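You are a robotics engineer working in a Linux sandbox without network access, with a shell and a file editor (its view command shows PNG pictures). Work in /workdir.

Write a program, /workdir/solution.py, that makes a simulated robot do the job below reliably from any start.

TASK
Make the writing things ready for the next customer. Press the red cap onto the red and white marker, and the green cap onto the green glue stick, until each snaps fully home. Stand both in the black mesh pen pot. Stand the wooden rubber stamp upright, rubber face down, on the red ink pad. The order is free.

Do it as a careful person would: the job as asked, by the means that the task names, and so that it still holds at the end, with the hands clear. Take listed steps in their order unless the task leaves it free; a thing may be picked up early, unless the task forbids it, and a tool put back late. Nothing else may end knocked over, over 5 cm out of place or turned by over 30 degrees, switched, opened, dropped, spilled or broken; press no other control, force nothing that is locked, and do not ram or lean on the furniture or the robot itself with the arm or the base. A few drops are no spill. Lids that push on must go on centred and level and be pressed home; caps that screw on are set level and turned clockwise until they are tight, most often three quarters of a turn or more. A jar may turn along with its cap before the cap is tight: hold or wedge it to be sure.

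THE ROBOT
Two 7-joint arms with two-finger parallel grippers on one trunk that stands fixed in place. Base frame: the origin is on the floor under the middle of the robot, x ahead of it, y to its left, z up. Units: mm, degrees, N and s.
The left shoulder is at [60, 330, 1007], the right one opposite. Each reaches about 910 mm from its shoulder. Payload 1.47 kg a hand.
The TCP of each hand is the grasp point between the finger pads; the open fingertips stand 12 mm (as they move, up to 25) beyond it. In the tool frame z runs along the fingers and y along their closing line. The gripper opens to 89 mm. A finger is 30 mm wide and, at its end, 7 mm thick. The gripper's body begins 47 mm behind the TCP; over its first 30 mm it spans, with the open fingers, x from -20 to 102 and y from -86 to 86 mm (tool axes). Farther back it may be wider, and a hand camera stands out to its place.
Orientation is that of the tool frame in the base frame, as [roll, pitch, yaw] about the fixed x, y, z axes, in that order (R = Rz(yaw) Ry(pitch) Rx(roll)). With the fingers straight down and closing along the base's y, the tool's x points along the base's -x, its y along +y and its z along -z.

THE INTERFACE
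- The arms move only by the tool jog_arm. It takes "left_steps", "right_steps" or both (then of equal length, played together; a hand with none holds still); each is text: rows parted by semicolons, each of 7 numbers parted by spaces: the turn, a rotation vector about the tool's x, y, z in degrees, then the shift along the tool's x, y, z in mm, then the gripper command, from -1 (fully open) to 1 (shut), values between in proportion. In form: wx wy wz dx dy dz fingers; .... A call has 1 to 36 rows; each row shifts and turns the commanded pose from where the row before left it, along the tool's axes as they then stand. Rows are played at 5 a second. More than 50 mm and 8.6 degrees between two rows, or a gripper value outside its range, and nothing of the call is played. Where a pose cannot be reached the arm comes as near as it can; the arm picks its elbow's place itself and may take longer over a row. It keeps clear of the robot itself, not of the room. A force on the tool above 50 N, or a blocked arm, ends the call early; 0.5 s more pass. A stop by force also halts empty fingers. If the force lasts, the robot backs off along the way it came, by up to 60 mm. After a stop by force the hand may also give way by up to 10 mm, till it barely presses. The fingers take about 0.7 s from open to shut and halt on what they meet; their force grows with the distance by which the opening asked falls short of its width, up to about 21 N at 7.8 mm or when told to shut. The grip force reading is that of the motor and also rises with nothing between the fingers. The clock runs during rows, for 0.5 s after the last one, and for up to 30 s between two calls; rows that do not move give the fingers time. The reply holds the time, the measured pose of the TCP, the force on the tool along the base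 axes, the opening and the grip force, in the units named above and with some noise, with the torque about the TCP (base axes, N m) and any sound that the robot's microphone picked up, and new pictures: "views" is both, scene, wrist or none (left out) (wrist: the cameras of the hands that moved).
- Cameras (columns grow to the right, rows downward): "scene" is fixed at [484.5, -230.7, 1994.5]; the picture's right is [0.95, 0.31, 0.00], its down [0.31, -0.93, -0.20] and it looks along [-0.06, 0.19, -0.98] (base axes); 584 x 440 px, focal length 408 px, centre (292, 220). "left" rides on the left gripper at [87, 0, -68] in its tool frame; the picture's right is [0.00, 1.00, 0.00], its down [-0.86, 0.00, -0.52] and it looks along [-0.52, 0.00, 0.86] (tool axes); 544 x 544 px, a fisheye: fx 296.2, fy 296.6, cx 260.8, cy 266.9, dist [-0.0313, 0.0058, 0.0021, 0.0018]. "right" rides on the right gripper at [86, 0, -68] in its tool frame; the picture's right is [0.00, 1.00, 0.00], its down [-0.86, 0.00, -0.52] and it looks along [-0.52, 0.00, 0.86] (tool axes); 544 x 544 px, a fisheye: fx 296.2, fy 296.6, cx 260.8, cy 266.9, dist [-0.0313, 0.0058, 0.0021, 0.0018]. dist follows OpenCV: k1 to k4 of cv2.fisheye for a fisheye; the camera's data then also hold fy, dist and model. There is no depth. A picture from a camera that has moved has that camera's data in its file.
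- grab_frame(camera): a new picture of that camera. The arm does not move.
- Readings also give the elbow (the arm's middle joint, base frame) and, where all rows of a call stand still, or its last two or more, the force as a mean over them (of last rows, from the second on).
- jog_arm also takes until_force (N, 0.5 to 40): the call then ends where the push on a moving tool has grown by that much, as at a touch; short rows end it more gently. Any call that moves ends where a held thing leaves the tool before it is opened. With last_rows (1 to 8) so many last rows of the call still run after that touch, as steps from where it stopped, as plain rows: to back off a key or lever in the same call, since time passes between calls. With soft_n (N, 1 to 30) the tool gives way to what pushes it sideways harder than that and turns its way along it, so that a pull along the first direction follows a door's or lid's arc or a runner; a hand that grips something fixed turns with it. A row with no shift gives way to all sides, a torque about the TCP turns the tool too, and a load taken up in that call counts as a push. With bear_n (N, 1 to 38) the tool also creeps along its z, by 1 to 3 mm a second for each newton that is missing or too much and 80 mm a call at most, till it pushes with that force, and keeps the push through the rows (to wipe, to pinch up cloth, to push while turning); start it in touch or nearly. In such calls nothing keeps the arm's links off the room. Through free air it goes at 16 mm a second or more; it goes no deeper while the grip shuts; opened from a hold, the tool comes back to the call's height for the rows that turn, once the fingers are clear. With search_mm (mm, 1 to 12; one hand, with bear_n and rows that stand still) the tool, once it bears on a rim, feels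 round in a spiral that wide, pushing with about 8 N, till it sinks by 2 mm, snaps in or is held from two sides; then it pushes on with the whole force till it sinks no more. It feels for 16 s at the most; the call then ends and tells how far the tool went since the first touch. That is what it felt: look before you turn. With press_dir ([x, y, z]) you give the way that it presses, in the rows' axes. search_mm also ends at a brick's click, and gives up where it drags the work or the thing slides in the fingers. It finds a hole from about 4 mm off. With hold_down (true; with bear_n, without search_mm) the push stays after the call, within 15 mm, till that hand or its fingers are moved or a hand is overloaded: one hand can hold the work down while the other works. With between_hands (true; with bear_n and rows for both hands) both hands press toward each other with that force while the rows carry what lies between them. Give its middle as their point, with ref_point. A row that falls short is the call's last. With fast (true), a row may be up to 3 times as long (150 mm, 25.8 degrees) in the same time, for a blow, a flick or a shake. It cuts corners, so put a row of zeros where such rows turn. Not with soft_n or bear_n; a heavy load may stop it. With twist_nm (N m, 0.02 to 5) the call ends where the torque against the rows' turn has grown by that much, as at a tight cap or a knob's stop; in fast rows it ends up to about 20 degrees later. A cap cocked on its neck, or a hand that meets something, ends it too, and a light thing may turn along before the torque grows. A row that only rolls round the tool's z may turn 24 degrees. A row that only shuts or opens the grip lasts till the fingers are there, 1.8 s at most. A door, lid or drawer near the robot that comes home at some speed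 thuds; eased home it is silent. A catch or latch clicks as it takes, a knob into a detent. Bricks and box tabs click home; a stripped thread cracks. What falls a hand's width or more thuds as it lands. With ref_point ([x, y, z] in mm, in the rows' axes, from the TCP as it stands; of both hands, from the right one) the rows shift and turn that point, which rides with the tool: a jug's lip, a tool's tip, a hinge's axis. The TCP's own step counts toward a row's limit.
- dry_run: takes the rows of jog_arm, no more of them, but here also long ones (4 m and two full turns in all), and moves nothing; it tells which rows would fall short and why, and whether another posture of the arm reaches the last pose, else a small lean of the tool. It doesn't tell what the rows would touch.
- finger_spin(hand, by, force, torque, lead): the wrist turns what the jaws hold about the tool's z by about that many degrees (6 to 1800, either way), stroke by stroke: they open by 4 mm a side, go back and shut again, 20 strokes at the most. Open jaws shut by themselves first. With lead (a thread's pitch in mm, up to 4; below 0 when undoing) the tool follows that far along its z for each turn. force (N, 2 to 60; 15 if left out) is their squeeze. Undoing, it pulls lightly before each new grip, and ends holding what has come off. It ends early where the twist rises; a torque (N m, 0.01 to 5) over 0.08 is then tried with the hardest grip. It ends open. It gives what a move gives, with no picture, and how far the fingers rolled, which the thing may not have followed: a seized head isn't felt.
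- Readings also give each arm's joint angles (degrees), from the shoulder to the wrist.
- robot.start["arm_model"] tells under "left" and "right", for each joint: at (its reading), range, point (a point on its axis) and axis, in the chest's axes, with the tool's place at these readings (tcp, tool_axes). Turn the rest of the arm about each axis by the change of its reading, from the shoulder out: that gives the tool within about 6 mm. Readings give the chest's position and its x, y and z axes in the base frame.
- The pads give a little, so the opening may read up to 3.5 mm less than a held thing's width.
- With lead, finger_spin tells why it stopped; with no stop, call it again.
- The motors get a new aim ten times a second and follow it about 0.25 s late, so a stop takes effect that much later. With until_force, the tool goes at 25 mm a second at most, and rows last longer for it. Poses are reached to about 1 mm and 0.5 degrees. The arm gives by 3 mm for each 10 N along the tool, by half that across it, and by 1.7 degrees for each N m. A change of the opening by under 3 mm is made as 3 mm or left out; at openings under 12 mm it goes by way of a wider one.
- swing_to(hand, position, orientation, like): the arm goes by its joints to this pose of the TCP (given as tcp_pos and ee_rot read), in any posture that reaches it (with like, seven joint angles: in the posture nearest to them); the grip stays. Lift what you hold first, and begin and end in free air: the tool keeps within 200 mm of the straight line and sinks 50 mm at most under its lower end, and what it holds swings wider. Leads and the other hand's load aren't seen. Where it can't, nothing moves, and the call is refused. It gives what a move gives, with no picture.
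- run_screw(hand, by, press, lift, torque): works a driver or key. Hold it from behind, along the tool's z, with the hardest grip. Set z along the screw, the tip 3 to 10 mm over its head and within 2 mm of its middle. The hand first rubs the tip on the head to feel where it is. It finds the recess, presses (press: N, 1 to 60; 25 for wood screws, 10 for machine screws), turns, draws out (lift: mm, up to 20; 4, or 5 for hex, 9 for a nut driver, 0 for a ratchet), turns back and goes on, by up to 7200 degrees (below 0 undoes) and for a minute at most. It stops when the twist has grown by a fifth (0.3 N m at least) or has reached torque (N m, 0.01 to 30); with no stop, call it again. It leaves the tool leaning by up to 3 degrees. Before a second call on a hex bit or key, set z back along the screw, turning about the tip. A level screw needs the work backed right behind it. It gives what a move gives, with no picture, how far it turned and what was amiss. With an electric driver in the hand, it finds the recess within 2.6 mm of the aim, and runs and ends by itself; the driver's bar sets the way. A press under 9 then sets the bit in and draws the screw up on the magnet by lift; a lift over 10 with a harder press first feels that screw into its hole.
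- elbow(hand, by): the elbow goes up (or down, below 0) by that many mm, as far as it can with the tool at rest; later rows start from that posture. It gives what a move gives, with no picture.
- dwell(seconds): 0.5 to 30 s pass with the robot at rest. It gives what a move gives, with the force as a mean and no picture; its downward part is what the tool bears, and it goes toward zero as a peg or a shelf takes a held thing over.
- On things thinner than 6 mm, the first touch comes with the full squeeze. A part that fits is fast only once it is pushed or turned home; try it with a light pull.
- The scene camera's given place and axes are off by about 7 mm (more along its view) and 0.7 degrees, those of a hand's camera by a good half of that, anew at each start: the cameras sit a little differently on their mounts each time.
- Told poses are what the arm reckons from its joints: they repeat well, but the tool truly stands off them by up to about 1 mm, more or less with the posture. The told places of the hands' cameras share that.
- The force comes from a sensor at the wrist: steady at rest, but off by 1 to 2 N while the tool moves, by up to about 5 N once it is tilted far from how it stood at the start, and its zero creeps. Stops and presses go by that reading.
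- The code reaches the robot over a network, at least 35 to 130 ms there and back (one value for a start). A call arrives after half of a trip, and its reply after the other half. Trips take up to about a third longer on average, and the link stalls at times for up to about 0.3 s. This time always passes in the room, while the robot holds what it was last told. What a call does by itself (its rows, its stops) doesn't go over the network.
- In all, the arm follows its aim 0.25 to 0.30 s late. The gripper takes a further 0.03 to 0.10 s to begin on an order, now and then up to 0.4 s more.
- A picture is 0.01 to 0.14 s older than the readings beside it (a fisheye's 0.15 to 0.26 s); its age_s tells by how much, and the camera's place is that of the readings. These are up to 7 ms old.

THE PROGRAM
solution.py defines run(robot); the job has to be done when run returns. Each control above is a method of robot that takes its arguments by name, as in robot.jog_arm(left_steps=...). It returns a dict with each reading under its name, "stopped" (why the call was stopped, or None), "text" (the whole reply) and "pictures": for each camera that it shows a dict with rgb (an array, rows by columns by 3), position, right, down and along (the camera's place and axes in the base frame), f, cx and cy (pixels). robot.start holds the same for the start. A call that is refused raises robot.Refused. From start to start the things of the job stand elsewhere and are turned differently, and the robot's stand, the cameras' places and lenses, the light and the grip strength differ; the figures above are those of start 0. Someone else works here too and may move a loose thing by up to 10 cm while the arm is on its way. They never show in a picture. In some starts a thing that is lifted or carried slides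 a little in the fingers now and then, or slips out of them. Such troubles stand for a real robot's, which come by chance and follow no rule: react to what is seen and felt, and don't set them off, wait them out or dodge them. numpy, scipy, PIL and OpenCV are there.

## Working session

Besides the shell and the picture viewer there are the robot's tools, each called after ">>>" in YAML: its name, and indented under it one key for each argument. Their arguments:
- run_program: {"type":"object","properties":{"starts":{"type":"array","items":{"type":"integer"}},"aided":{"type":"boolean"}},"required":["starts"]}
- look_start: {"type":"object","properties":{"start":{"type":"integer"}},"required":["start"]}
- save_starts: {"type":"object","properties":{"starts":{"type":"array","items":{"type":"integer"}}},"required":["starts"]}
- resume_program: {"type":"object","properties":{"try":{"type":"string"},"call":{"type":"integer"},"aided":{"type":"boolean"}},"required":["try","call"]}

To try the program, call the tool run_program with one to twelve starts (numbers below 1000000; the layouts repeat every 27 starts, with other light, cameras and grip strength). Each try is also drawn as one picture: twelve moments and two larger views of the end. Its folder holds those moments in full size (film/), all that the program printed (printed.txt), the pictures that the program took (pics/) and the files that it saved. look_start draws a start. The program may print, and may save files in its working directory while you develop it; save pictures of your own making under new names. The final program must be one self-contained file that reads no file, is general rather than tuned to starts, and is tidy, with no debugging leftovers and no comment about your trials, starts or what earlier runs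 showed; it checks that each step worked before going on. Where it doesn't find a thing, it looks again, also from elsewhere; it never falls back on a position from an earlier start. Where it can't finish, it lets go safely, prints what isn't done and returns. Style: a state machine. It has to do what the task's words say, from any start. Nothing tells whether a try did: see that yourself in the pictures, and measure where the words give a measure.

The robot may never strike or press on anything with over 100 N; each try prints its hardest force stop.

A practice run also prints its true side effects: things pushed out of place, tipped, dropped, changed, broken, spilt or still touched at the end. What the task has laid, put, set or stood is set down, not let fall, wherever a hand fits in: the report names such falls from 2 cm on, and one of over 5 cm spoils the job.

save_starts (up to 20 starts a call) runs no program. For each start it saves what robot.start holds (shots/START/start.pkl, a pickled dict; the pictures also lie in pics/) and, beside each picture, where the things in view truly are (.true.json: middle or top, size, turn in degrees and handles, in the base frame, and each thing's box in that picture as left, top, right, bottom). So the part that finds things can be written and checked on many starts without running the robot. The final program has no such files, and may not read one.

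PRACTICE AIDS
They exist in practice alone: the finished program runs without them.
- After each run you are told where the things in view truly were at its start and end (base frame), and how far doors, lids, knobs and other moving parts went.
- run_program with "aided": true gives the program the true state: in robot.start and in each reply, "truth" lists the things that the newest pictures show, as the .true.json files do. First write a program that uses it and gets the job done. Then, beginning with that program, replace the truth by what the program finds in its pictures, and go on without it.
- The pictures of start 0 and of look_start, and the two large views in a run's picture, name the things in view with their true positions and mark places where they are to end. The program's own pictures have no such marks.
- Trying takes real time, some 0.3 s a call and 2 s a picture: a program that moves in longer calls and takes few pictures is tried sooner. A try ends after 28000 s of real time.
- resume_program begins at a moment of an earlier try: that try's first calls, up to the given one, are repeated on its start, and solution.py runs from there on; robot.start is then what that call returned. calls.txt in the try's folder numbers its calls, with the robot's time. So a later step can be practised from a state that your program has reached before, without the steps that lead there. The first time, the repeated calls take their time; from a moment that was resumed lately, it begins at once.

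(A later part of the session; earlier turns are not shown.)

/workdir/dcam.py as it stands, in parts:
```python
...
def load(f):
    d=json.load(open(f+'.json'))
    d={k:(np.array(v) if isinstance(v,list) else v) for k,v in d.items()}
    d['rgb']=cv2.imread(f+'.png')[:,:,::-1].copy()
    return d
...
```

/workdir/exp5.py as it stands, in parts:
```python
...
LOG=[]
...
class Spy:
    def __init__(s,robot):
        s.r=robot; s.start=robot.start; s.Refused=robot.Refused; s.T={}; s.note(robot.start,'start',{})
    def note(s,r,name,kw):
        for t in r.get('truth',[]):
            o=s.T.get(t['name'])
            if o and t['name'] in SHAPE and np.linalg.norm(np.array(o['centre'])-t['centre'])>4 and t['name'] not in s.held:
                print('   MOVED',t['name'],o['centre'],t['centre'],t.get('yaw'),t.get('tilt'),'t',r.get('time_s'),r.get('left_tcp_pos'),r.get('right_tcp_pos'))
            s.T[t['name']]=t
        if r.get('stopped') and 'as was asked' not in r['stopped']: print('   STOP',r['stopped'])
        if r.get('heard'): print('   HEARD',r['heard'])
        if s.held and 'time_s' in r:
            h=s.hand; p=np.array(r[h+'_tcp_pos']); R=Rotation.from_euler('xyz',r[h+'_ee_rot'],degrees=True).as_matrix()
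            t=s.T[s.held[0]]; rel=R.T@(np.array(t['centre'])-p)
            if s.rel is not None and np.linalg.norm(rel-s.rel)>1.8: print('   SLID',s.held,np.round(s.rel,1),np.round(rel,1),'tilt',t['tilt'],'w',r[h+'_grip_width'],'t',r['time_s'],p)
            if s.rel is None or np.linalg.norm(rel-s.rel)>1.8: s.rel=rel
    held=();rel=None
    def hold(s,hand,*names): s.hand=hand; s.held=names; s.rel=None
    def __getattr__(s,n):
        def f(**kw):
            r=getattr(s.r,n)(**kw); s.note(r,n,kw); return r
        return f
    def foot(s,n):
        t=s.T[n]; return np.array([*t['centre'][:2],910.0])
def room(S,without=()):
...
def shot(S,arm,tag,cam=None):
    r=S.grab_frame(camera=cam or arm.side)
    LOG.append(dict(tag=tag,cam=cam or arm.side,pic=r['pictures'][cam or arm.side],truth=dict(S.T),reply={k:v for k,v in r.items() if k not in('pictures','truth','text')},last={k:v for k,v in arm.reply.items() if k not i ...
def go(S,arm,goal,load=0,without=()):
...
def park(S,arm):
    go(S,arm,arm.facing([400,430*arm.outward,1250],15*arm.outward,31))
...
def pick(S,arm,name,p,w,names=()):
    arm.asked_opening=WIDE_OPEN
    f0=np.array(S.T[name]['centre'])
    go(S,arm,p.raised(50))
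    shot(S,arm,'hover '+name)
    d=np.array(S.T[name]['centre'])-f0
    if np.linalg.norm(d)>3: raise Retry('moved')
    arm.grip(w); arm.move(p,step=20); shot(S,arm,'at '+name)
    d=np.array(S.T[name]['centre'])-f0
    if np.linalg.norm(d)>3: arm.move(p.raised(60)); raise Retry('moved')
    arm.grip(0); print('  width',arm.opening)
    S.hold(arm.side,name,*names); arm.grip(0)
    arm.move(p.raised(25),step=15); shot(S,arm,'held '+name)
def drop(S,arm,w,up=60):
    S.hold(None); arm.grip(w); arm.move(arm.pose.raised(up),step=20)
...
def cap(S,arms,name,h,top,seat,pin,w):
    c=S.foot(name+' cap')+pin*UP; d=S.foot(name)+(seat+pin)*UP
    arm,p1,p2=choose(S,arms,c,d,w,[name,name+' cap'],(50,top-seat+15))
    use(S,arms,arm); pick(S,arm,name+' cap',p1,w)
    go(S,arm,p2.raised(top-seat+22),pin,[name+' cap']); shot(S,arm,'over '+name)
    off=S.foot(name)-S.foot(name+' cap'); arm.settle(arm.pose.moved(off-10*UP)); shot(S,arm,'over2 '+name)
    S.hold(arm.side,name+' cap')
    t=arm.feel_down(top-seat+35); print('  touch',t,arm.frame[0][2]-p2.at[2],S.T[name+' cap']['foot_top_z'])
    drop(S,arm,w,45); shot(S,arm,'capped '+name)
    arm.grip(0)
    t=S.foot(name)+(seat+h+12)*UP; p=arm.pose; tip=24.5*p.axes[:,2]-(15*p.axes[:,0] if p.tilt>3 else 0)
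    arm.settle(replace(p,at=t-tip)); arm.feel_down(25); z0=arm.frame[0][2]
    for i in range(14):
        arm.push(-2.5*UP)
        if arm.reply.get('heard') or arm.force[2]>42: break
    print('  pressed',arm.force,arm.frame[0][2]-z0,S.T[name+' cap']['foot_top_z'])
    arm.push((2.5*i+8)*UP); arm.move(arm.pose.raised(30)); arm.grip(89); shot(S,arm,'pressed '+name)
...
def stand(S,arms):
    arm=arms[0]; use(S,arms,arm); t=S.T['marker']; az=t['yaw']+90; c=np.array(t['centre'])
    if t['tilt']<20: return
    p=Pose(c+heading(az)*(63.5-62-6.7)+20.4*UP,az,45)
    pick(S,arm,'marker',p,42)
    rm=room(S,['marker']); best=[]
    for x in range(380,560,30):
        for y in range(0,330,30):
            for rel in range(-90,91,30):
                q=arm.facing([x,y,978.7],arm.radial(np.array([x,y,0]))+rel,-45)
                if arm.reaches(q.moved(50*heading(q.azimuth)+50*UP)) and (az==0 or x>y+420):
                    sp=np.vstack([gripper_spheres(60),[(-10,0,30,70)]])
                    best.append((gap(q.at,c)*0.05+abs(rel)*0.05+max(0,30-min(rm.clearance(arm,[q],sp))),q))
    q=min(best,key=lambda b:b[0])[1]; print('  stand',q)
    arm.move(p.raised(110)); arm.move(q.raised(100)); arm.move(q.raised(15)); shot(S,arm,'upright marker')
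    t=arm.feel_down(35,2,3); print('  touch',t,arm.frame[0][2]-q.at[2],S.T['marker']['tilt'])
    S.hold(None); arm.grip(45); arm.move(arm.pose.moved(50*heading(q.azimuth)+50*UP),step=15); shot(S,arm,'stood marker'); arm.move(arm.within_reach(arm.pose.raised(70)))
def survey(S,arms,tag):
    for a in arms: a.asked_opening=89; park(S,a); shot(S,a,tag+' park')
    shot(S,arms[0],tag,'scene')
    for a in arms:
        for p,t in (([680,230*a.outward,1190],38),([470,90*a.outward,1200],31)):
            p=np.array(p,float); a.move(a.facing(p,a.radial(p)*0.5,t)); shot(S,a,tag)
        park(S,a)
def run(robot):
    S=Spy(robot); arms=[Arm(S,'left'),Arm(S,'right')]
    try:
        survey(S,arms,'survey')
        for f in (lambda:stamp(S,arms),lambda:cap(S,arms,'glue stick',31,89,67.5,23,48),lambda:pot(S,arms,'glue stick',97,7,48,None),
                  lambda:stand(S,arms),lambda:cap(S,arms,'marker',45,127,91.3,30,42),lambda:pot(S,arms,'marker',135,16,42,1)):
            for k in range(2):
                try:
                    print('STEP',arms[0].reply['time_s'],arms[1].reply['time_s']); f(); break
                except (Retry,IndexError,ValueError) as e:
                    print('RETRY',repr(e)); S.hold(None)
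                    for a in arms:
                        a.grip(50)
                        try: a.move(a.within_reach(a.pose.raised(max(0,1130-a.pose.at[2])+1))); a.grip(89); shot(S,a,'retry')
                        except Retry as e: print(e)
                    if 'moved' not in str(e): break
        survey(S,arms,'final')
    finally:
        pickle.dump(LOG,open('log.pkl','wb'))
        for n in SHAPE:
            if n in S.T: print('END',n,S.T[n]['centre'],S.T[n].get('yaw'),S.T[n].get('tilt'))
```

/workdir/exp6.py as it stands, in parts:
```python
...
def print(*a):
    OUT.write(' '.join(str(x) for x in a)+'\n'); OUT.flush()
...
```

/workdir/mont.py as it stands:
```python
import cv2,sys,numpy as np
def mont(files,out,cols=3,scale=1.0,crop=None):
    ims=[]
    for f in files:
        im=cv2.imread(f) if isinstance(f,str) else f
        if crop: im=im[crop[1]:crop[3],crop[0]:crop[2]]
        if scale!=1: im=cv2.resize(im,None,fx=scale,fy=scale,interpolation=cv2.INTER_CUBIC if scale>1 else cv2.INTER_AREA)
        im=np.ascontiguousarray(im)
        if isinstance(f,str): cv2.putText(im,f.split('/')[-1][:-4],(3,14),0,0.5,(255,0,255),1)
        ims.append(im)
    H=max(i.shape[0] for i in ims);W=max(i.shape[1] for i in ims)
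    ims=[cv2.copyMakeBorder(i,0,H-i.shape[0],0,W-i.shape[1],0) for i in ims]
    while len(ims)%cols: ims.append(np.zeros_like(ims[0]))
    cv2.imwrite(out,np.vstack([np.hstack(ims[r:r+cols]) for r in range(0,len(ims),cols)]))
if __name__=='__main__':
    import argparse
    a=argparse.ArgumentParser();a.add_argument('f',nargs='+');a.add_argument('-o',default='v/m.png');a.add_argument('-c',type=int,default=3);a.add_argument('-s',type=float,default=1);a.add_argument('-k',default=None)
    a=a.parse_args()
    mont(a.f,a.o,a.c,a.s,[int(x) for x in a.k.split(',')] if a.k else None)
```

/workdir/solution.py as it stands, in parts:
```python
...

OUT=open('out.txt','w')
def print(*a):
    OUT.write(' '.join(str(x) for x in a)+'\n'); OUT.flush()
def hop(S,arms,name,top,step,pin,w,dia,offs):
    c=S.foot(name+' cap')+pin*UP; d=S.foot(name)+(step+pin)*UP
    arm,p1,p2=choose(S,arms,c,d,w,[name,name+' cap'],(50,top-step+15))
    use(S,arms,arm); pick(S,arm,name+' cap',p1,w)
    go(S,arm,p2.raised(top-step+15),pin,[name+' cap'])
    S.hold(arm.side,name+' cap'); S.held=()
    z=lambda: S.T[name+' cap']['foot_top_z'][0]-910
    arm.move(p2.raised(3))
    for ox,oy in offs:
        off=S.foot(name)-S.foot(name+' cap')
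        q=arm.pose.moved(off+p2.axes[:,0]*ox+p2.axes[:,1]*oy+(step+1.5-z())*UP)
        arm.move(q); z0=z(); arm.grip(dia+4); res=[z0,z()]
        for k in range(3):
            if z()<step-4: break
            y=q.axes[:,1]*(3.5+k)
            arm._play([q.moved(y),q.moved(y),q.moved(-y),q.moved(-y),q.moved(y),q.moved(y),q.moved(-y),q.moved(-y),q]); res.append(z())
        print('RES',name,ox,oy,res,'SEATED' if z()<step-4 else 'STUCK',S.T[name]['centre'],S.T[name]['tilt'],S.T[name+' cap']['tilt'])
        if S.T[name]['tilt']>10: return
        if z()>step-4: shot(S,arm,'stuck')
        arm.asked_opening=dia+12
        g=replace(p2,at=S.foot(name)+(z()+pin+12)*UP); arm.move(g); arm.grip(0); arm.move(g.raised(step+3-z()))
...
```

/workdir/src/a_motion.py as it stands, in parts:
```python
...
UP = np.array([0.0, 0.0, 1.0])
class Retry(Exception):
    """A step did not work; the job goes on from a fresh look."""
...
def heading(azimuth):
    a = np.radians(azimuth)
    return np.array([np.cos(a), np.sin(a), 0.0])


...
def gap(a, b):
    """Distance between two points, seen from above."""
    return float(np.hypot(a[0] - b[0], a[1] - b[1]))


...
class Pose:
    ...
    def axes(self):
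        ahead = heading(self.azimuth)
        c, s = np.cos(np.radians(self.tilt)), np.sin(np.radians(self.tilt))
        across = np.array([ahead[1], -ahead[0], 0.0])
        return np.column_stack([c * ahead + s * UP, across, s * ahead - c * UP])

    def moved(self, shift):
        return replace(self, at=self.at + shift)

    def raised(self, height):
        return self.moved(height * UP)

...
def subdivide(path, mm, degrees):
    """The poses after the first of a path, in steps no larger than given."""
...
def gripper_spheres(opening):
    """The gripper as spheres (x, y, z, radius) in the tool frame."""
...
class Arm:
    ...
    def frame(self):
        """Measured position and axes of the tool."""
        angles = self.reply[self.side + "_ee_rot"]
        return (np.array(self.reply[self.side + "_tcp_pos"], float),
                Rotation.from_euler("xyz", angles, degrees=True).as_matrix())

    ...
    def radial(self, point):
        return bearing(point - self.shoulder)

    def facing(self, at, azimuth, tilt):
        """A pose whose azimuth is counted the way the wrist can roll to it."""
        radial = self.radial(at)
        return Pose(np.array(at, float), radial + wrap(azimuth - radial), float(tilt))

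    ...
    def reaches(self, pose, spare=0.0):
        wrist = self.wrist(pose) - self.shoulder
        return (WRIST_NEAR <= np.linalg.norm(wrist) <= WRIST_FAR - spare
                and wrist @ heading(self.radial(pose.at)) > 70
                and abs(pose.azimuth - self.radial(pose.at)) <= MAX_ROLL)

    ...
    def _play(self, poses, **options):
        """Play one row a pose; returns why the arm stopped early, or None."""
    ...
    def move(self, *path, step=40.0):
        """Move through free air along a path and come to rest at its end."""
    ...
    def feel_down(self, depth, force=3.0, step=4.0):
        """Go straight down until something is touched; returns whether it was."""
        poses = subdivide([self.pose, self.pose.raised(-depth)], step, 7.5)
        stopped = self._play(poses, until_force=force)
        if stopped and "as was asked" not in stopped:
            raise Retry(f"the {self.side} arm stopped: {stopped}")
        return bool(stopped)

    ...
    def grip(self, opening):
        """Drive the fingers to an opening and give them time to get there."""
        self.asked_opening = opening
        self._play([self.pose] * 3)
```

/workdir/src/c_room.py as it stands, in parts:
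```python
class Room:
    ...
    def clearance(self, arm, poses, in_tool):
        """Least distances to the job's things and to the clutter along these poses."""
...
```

View /workdir/runs/011_start12/film.png

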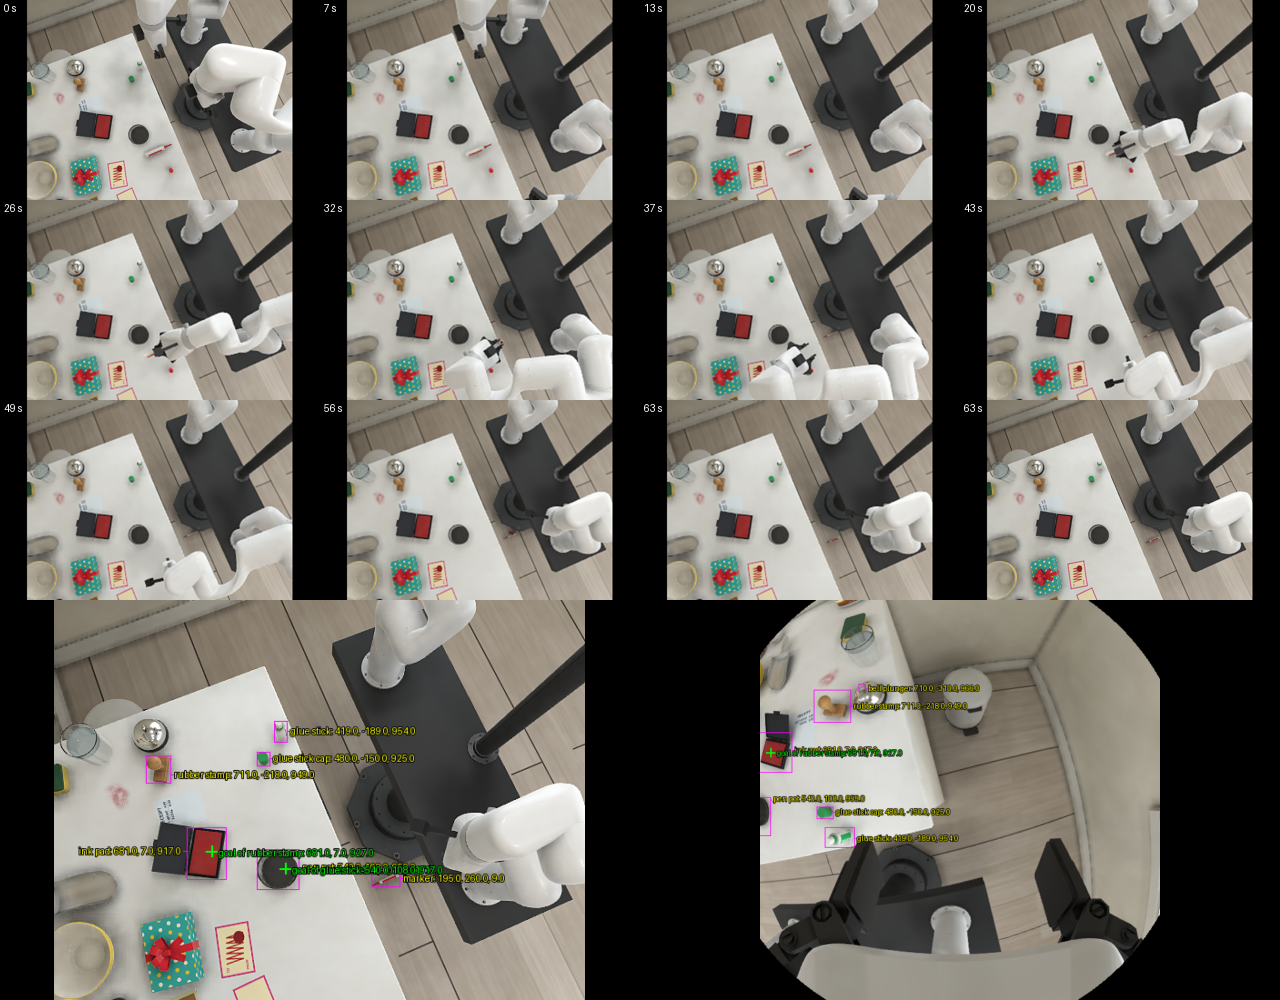

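```bash
cd /workdir && python3 mont.py runs/011_start12/pics/014_left.png runs/011_start12/pics/020_left.png runs/011_start12/pics/025_left.png runs/011_start12/film/05_32s.png runs/011_start12/film/06_37s.png -c 3 -s 1 -o v/m.png && cat runs/011_start12/printed.txt | head -20; cat shots/12/pics/000_scene.true.json | head -80
```

```text
{"time_s": 0.0, "things": [{"name": "marker", "centre": [487.0, 200.0, 919.0], "size": [18.0, 18.0, 127.0], "yaw": -90.0, "tilt": 90, "foot_top_z": [909.0, 929.0], "box": [259, 316, 318, 346]}, {"name": "pen pot", "centre": [540.0, 108.0, 959.0], "size": [80.0, 80.0, 98.0], "yaw": 108.0, "tilt": 0, "foot_top_z": [910.0, 1008.0], "box": [223, 274, 269, 318]}, {"name": "glue stick", "centre": [419.0, -189.0, 954.0], "size": [25.0, 25.0, 89.0], "yaw": -57.0, "tilt": 0, "foot_top_z": [910.0, 999.0], "box": [242, 133, 256, 156]}, {"name": "rubber stamp", "centre": [711.0, -218.0, 949.0], "size": [62.0, 32.0, 78.0], "yaw": 64.0, "tilt": 0, "foot_top_z": [910.0, 988.0], "handles": [[711.0, -218.0, 971.0]], "box": [101, 171, 128, 201]}, {"name": "ink pad", "centre": [681.0, 7.0, 917.0], "size": [110.0, 72.0, 14.0], "yaw": -119.0, "tilt": 0, "foot_top_z": [910.0, 924.0], "box": [146, 250, 189, 307]}, {"name": "glue stick cap", "centre": [480.0, -150.0, 925.0], "size": [25.0, 25.0, 31.0], "yaw": -90.0, "tilt": 0, "foot_top_z": [910.0, 941.0], "box": [223, 167, 237, 182]}, {"name": "marker cap", "centre": [470.0, 300.0, 932.0], "size": [18.0, 18.0, 45.0], "yaw": -90.0, "tilt": 0, "foot_top_z": [910.0, 955.0], "box": [312, 368, 322, 381]}]}
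```

View /workdir/v/m.png

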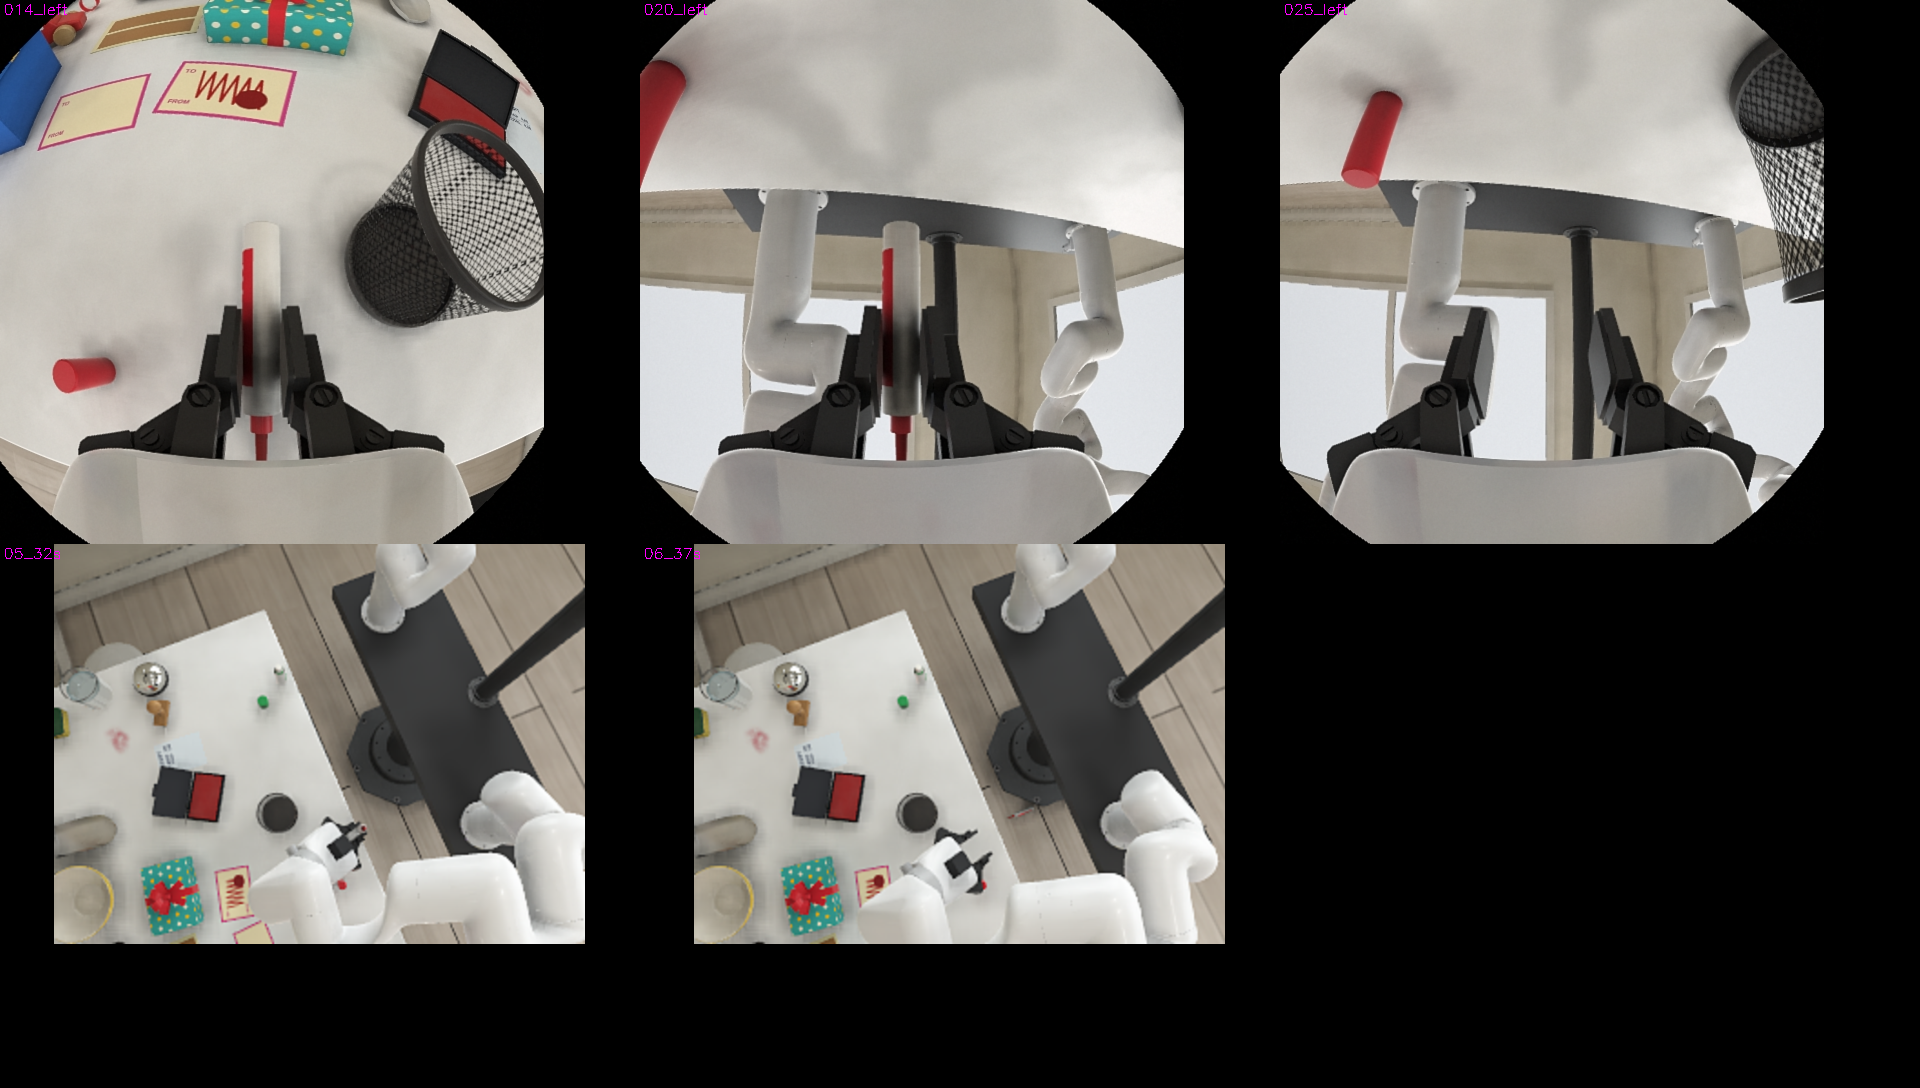

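```bash
cd /workdir && df -h . | tail -1
python3 -c "
import pickle,cv2,numpy as np
from mont import mont
L=pickle.load(open('runs/009_start1/log.pkl','rb'))
print([(i,l['tag'],l['cam']) for i,l in enumerate(L)])
print(L[0]['pic'].keys(), L[0]['reply'].keys())
mont([l['pic']['rgb'][:,:,::-1] for l in L[:7]],'v/m.png',4,0.9)
"
```

```text
/dev/vda        252G  1.7G   80G   3% /
[(0, 'survey park', 'left'), (1, 'survey park', 'right'), (2, 'survey', 'scene'), (3, 'survey', 'left'), (4, 'survey', 'left'), (5, 'survey', 'right'), (6, 'survey', 'right'), (7, 'hover rubber stamp', 'right'), (8, 'at rubber stamp', 'right'), (9, 'held rubber stamp', 'right'), (10, 'over pad', 'right'), (11, 'stamp done', 'right'), (12, 'hover glue stick cap', 'right'), (13, 'at glue stick cap', 'right'), (14, 'held glue stick cap', 'right'), (15, 'over glue stick', 'right'), (16, 'over2 glue stick', 'right'), (17, 'capped glue stick', 'right'), (18, 'pressed glue stick', 'right'), (19, 'hover glue stick cap', 'right'), (20, 'at glue stick cap', 'right'), (21, 'held glue stick cap', 'right'), (22, 'over pot glue stick', 'right'), (23, 'in pot glue stick', 'right'), (24, 'hover marker', 'left'), (25, 'at marker', 'left'), (26, 'held marker', 'left'), (27, 'upright marker', 'left'), (28, 'stood marker', 'left'), (29, 'hover marker cap', 'left'), (30, 'at marker cap', 'left'), (31, 'held marker cap', 'left'), (32, 'over marker', 'left'), (33, 'over2 marker', 'left'), (34, 'capped marker', 'left'), (35, 'pressed marker', 'left'), (36, 'hover marker cap', 'right'), (37, 'at marker cap', 'right'), (38, 'held marker cap', 'right'), (39, 'over pot marker', 'right'), (40, 'in pot marker', 'right'), (41, 'final park', 'left'), (42, 'final park', 'right'), (43, 'final', 'scene'), (44, 'final', 'left'), (45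, 'final', 'left'), (46, 'final', 'right'), (47, 'final', 'right')]
dict_keys(['position', 'right', 'down', 'along', 'f', 'cx', 'cy', 'fy', 'dist', 'model', 'age_s', 'rgb']) dict_keys(['stopped', 'taken'])
```

View /workdir/v/m.png

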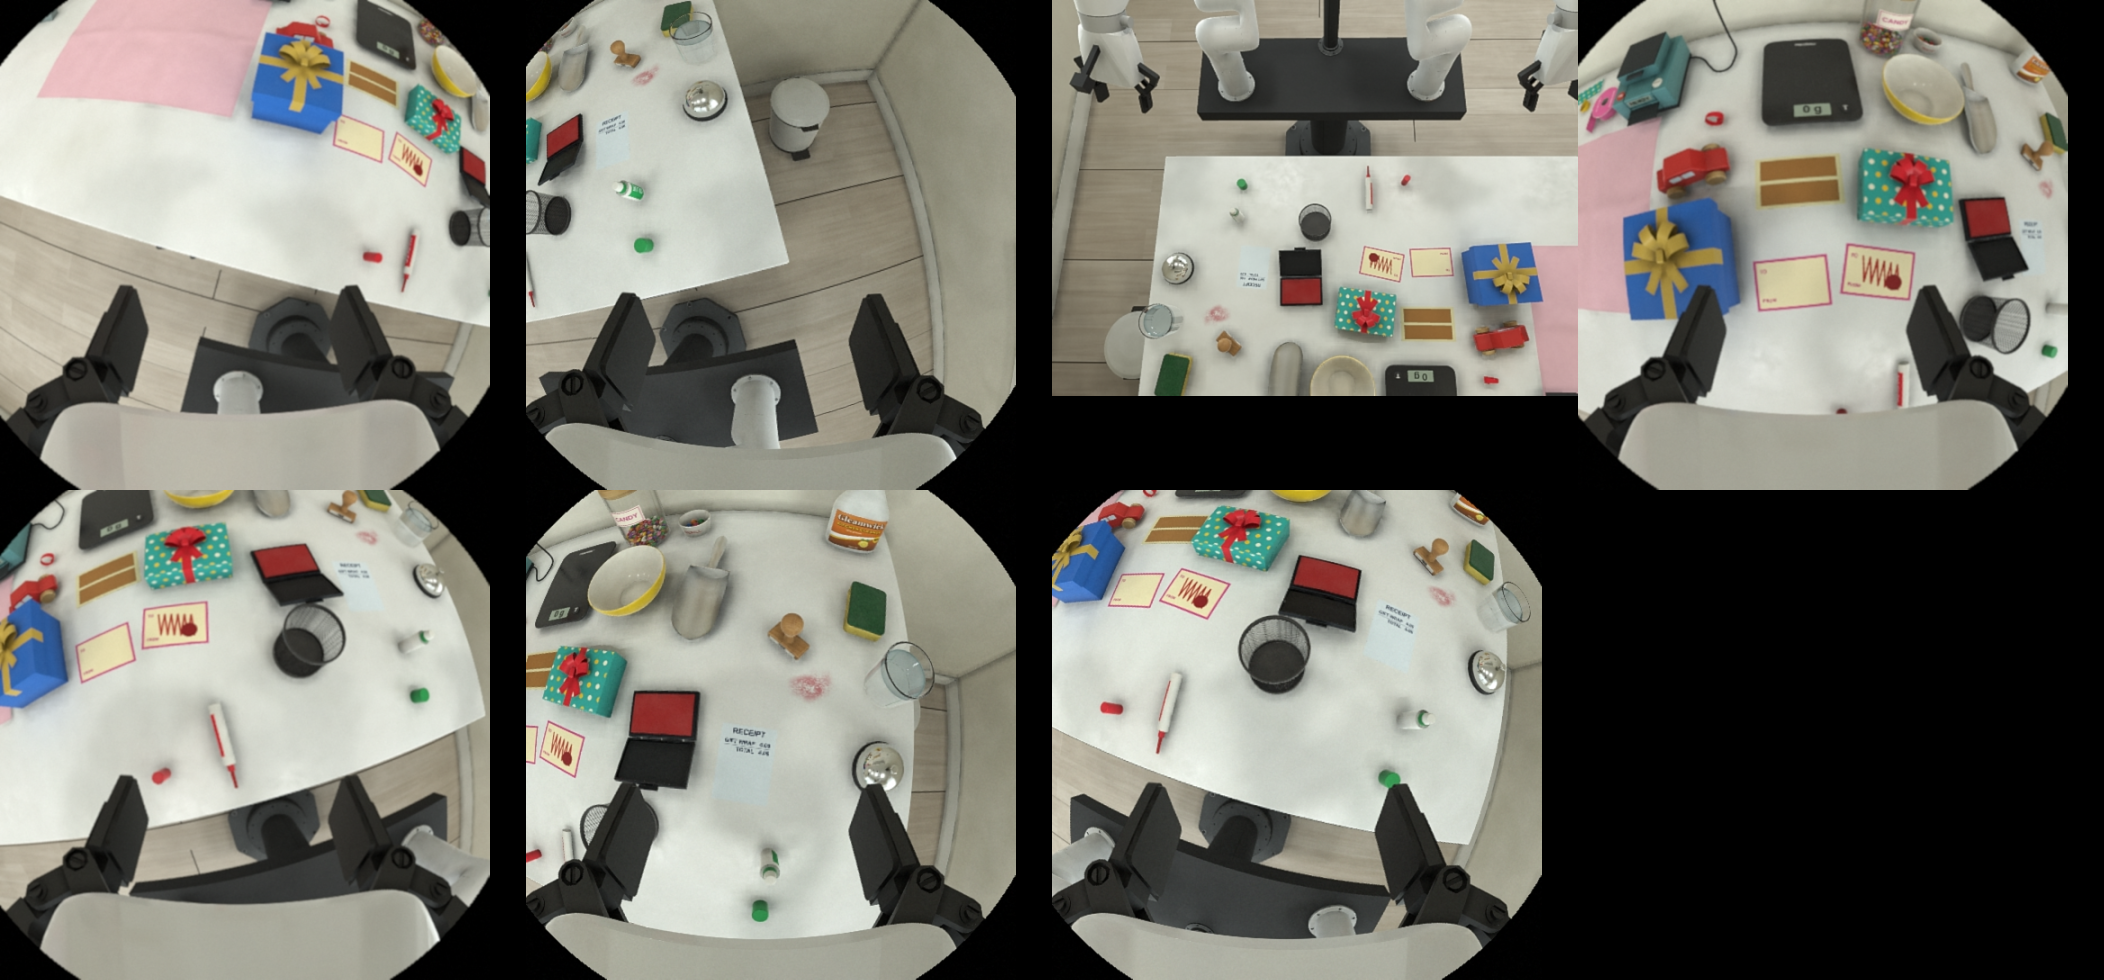

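```bash
cd /workdir && python3 - <<'E'
s=open('exp5.py').read()
s=s.replace("LOG=[]\n","""LOG=[]
OUT=open('out.txt','w')
def print(*a):
    OUT.write(' '.join(str(x) for x in a)+'\\n'); OUT.flush()
np.set_printoptions(precision=1,suppress=True)
""")
s=s.replace("""    LOG.append(dict(tag=tag,cam=cam or arm.side,pic=r['pictures'][cam or arm.side],""","""    pic=dict(r['pictures'][cam or arm.side]); pic['png']=cv2.imencode('.png',pic.pop('rgb'))[1]
    LOG.append(dict(tag=tag,cam=cam or arm.side,pic=pic,seen=[t['name'] for t in r.get('truth',[])],""")
s=s.replace("""'w',r[h+'_grip_width'],'t',r['time_s'],p)""","""'w',r[h+'_grip_width'],'t',r['time_s'],p,t['centre'])""")
s=s.replace("""t['name'] not in s.held:""","""t['name'] not in s.held and t['name'] not in s.free:""").replace("held=();rel=None","held=();rel=None;free=()")
s=s.replace("""    S.hold(arm.side,name+' cap')
    t=arm.feel_down(top-seat+35); print('  touch',t,arm.frame[0][2]-p2.at[2],S.T[name+' cap']['foot_top_z'])
    drop(S,arm,w,45); shot(S,arm,'capped '+name)
""","""    z=lambda: S.T[name+' cap']['foot_top_z'][0]-910
    step=seat+8.6
    if arm.opening<10: raise Retry('lost')
    t=arm.feel_down(z()-step-1.5,step=3); print('  touch',t,z()); shot(S,arm,'lowered '+name)
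    S.hold(None); S.free=(name+' cap',); arm.grip(w-19); q=arm.pose; res=[z()]
    for k in range(3):
        y=q.axes[:,1]*(4+k*0.7)
        arm._play([q.moved(y),q.moved(y),q.moved(-y),q.moved(-y),q.moved(y),q.moved(y),q.moved(-y),q.moved(-y),q,q]); res.append(z()); shot(S,arm,'wiggled '+name)
        if z()<step-4: break
    print('  wiggle',res,S.T[name+' cap']['tilt'],S.T[name]['tilt'])
    drop(S,arm,w,45); shot(S,arm,'capped '+name); S.free=()
    if z()>step-4: raise Retry('stuck')
""")
s=s.replace("""if arm.reaches(q.moved(50*heading(q.azimuth)+50*UP)) and (az==0 or x>y+420):""","""if arm.reaches(q.moved(50*heading(q.azimuth)+50*UP)) and -15<(q.at-25*heading(q.azimuth)-c)@heading(az0)<90 and gap(q.at,c)<160:""")
s=s.replace("for x in range(380,560,30):\n        for y in range(0,330,30):\n            for rel in range(-90,91,30):","for x in range(380,760,25):\n        for y in range(0,400,25):\n            for rel in range(-120,121,30):")
s=s.replace("az=t['yaw']+90; c=","az=t['yaw']+90; az0=S.az0; c=")
s=s.replace("S=Spy(robot); arms","S=Spy(robot); S.az0=S.T['marker']['yaw']+90 if 'marker' in S.T else 0; arms")
s=s.replace("""    for a in arms: a.asked_opening=89; park(S,a); shot(S,a,tag+' park')
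    shot(S,arms[0],tag,'scene')
    for a in arms:
        for p,t in (([680,230*a.outward,1190],38),([470,90*a.outward,1200],31)):
            p=np.array(p,float); a.move(a.facing(p,a.radial(p)*0.5,t)); shot(S,a,tag)
        park(S,a)
""","""    for a in arms: a.asked_opening=89; park(S,a)
    shot(S,arms[0],tag,'scene')
    if tag=='survey': S.az0=S.T['marker']['yaw']+90
    for a in arms:
        o=a.outward
        for p,az,t in (([430,30*o,1200],0,22),([690,220*o,1190],-10*o,36),([390,260*o,1230],-15*o,25)):
            p=np.array(p,float); a.move(a.facing(p,az,t)); shot(S,a,tag)
        park(S,a)
""")
s=s.replace("""    shot(S,arm,'hover '+name)
    d=""","""    shot(S,arm,'hover '+name)
    if name.endswith('cap') and not names:
        for da in (-60,60):
            q=replace(p,azimuth=p.azimuth+da).raised(90)
            if arm.reaches(q) and min(room(S).clearance(arm,subdivide([p.raised(90),q],20,10),gripper_spheres(89)))>10:
                arm.move(p.raised(90),q); shot(S,arm,'side '+name); arm.move(p.raised(90))
        arm.move(p.raised(50))
    d=""")
s=s.replace("""                    if 'moved' not in str(e): break""","""                    if 'moved' not in str(e): survey(S,arms,'trouble'); break""")
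open('exp7.py','w').write(s)
E
cat src/a_motion.py src/c_room.py exp7.py > solution.py && python3 -c "import ast;ast.parse(open('solution.py').read())"
```

```text
(no output)
```

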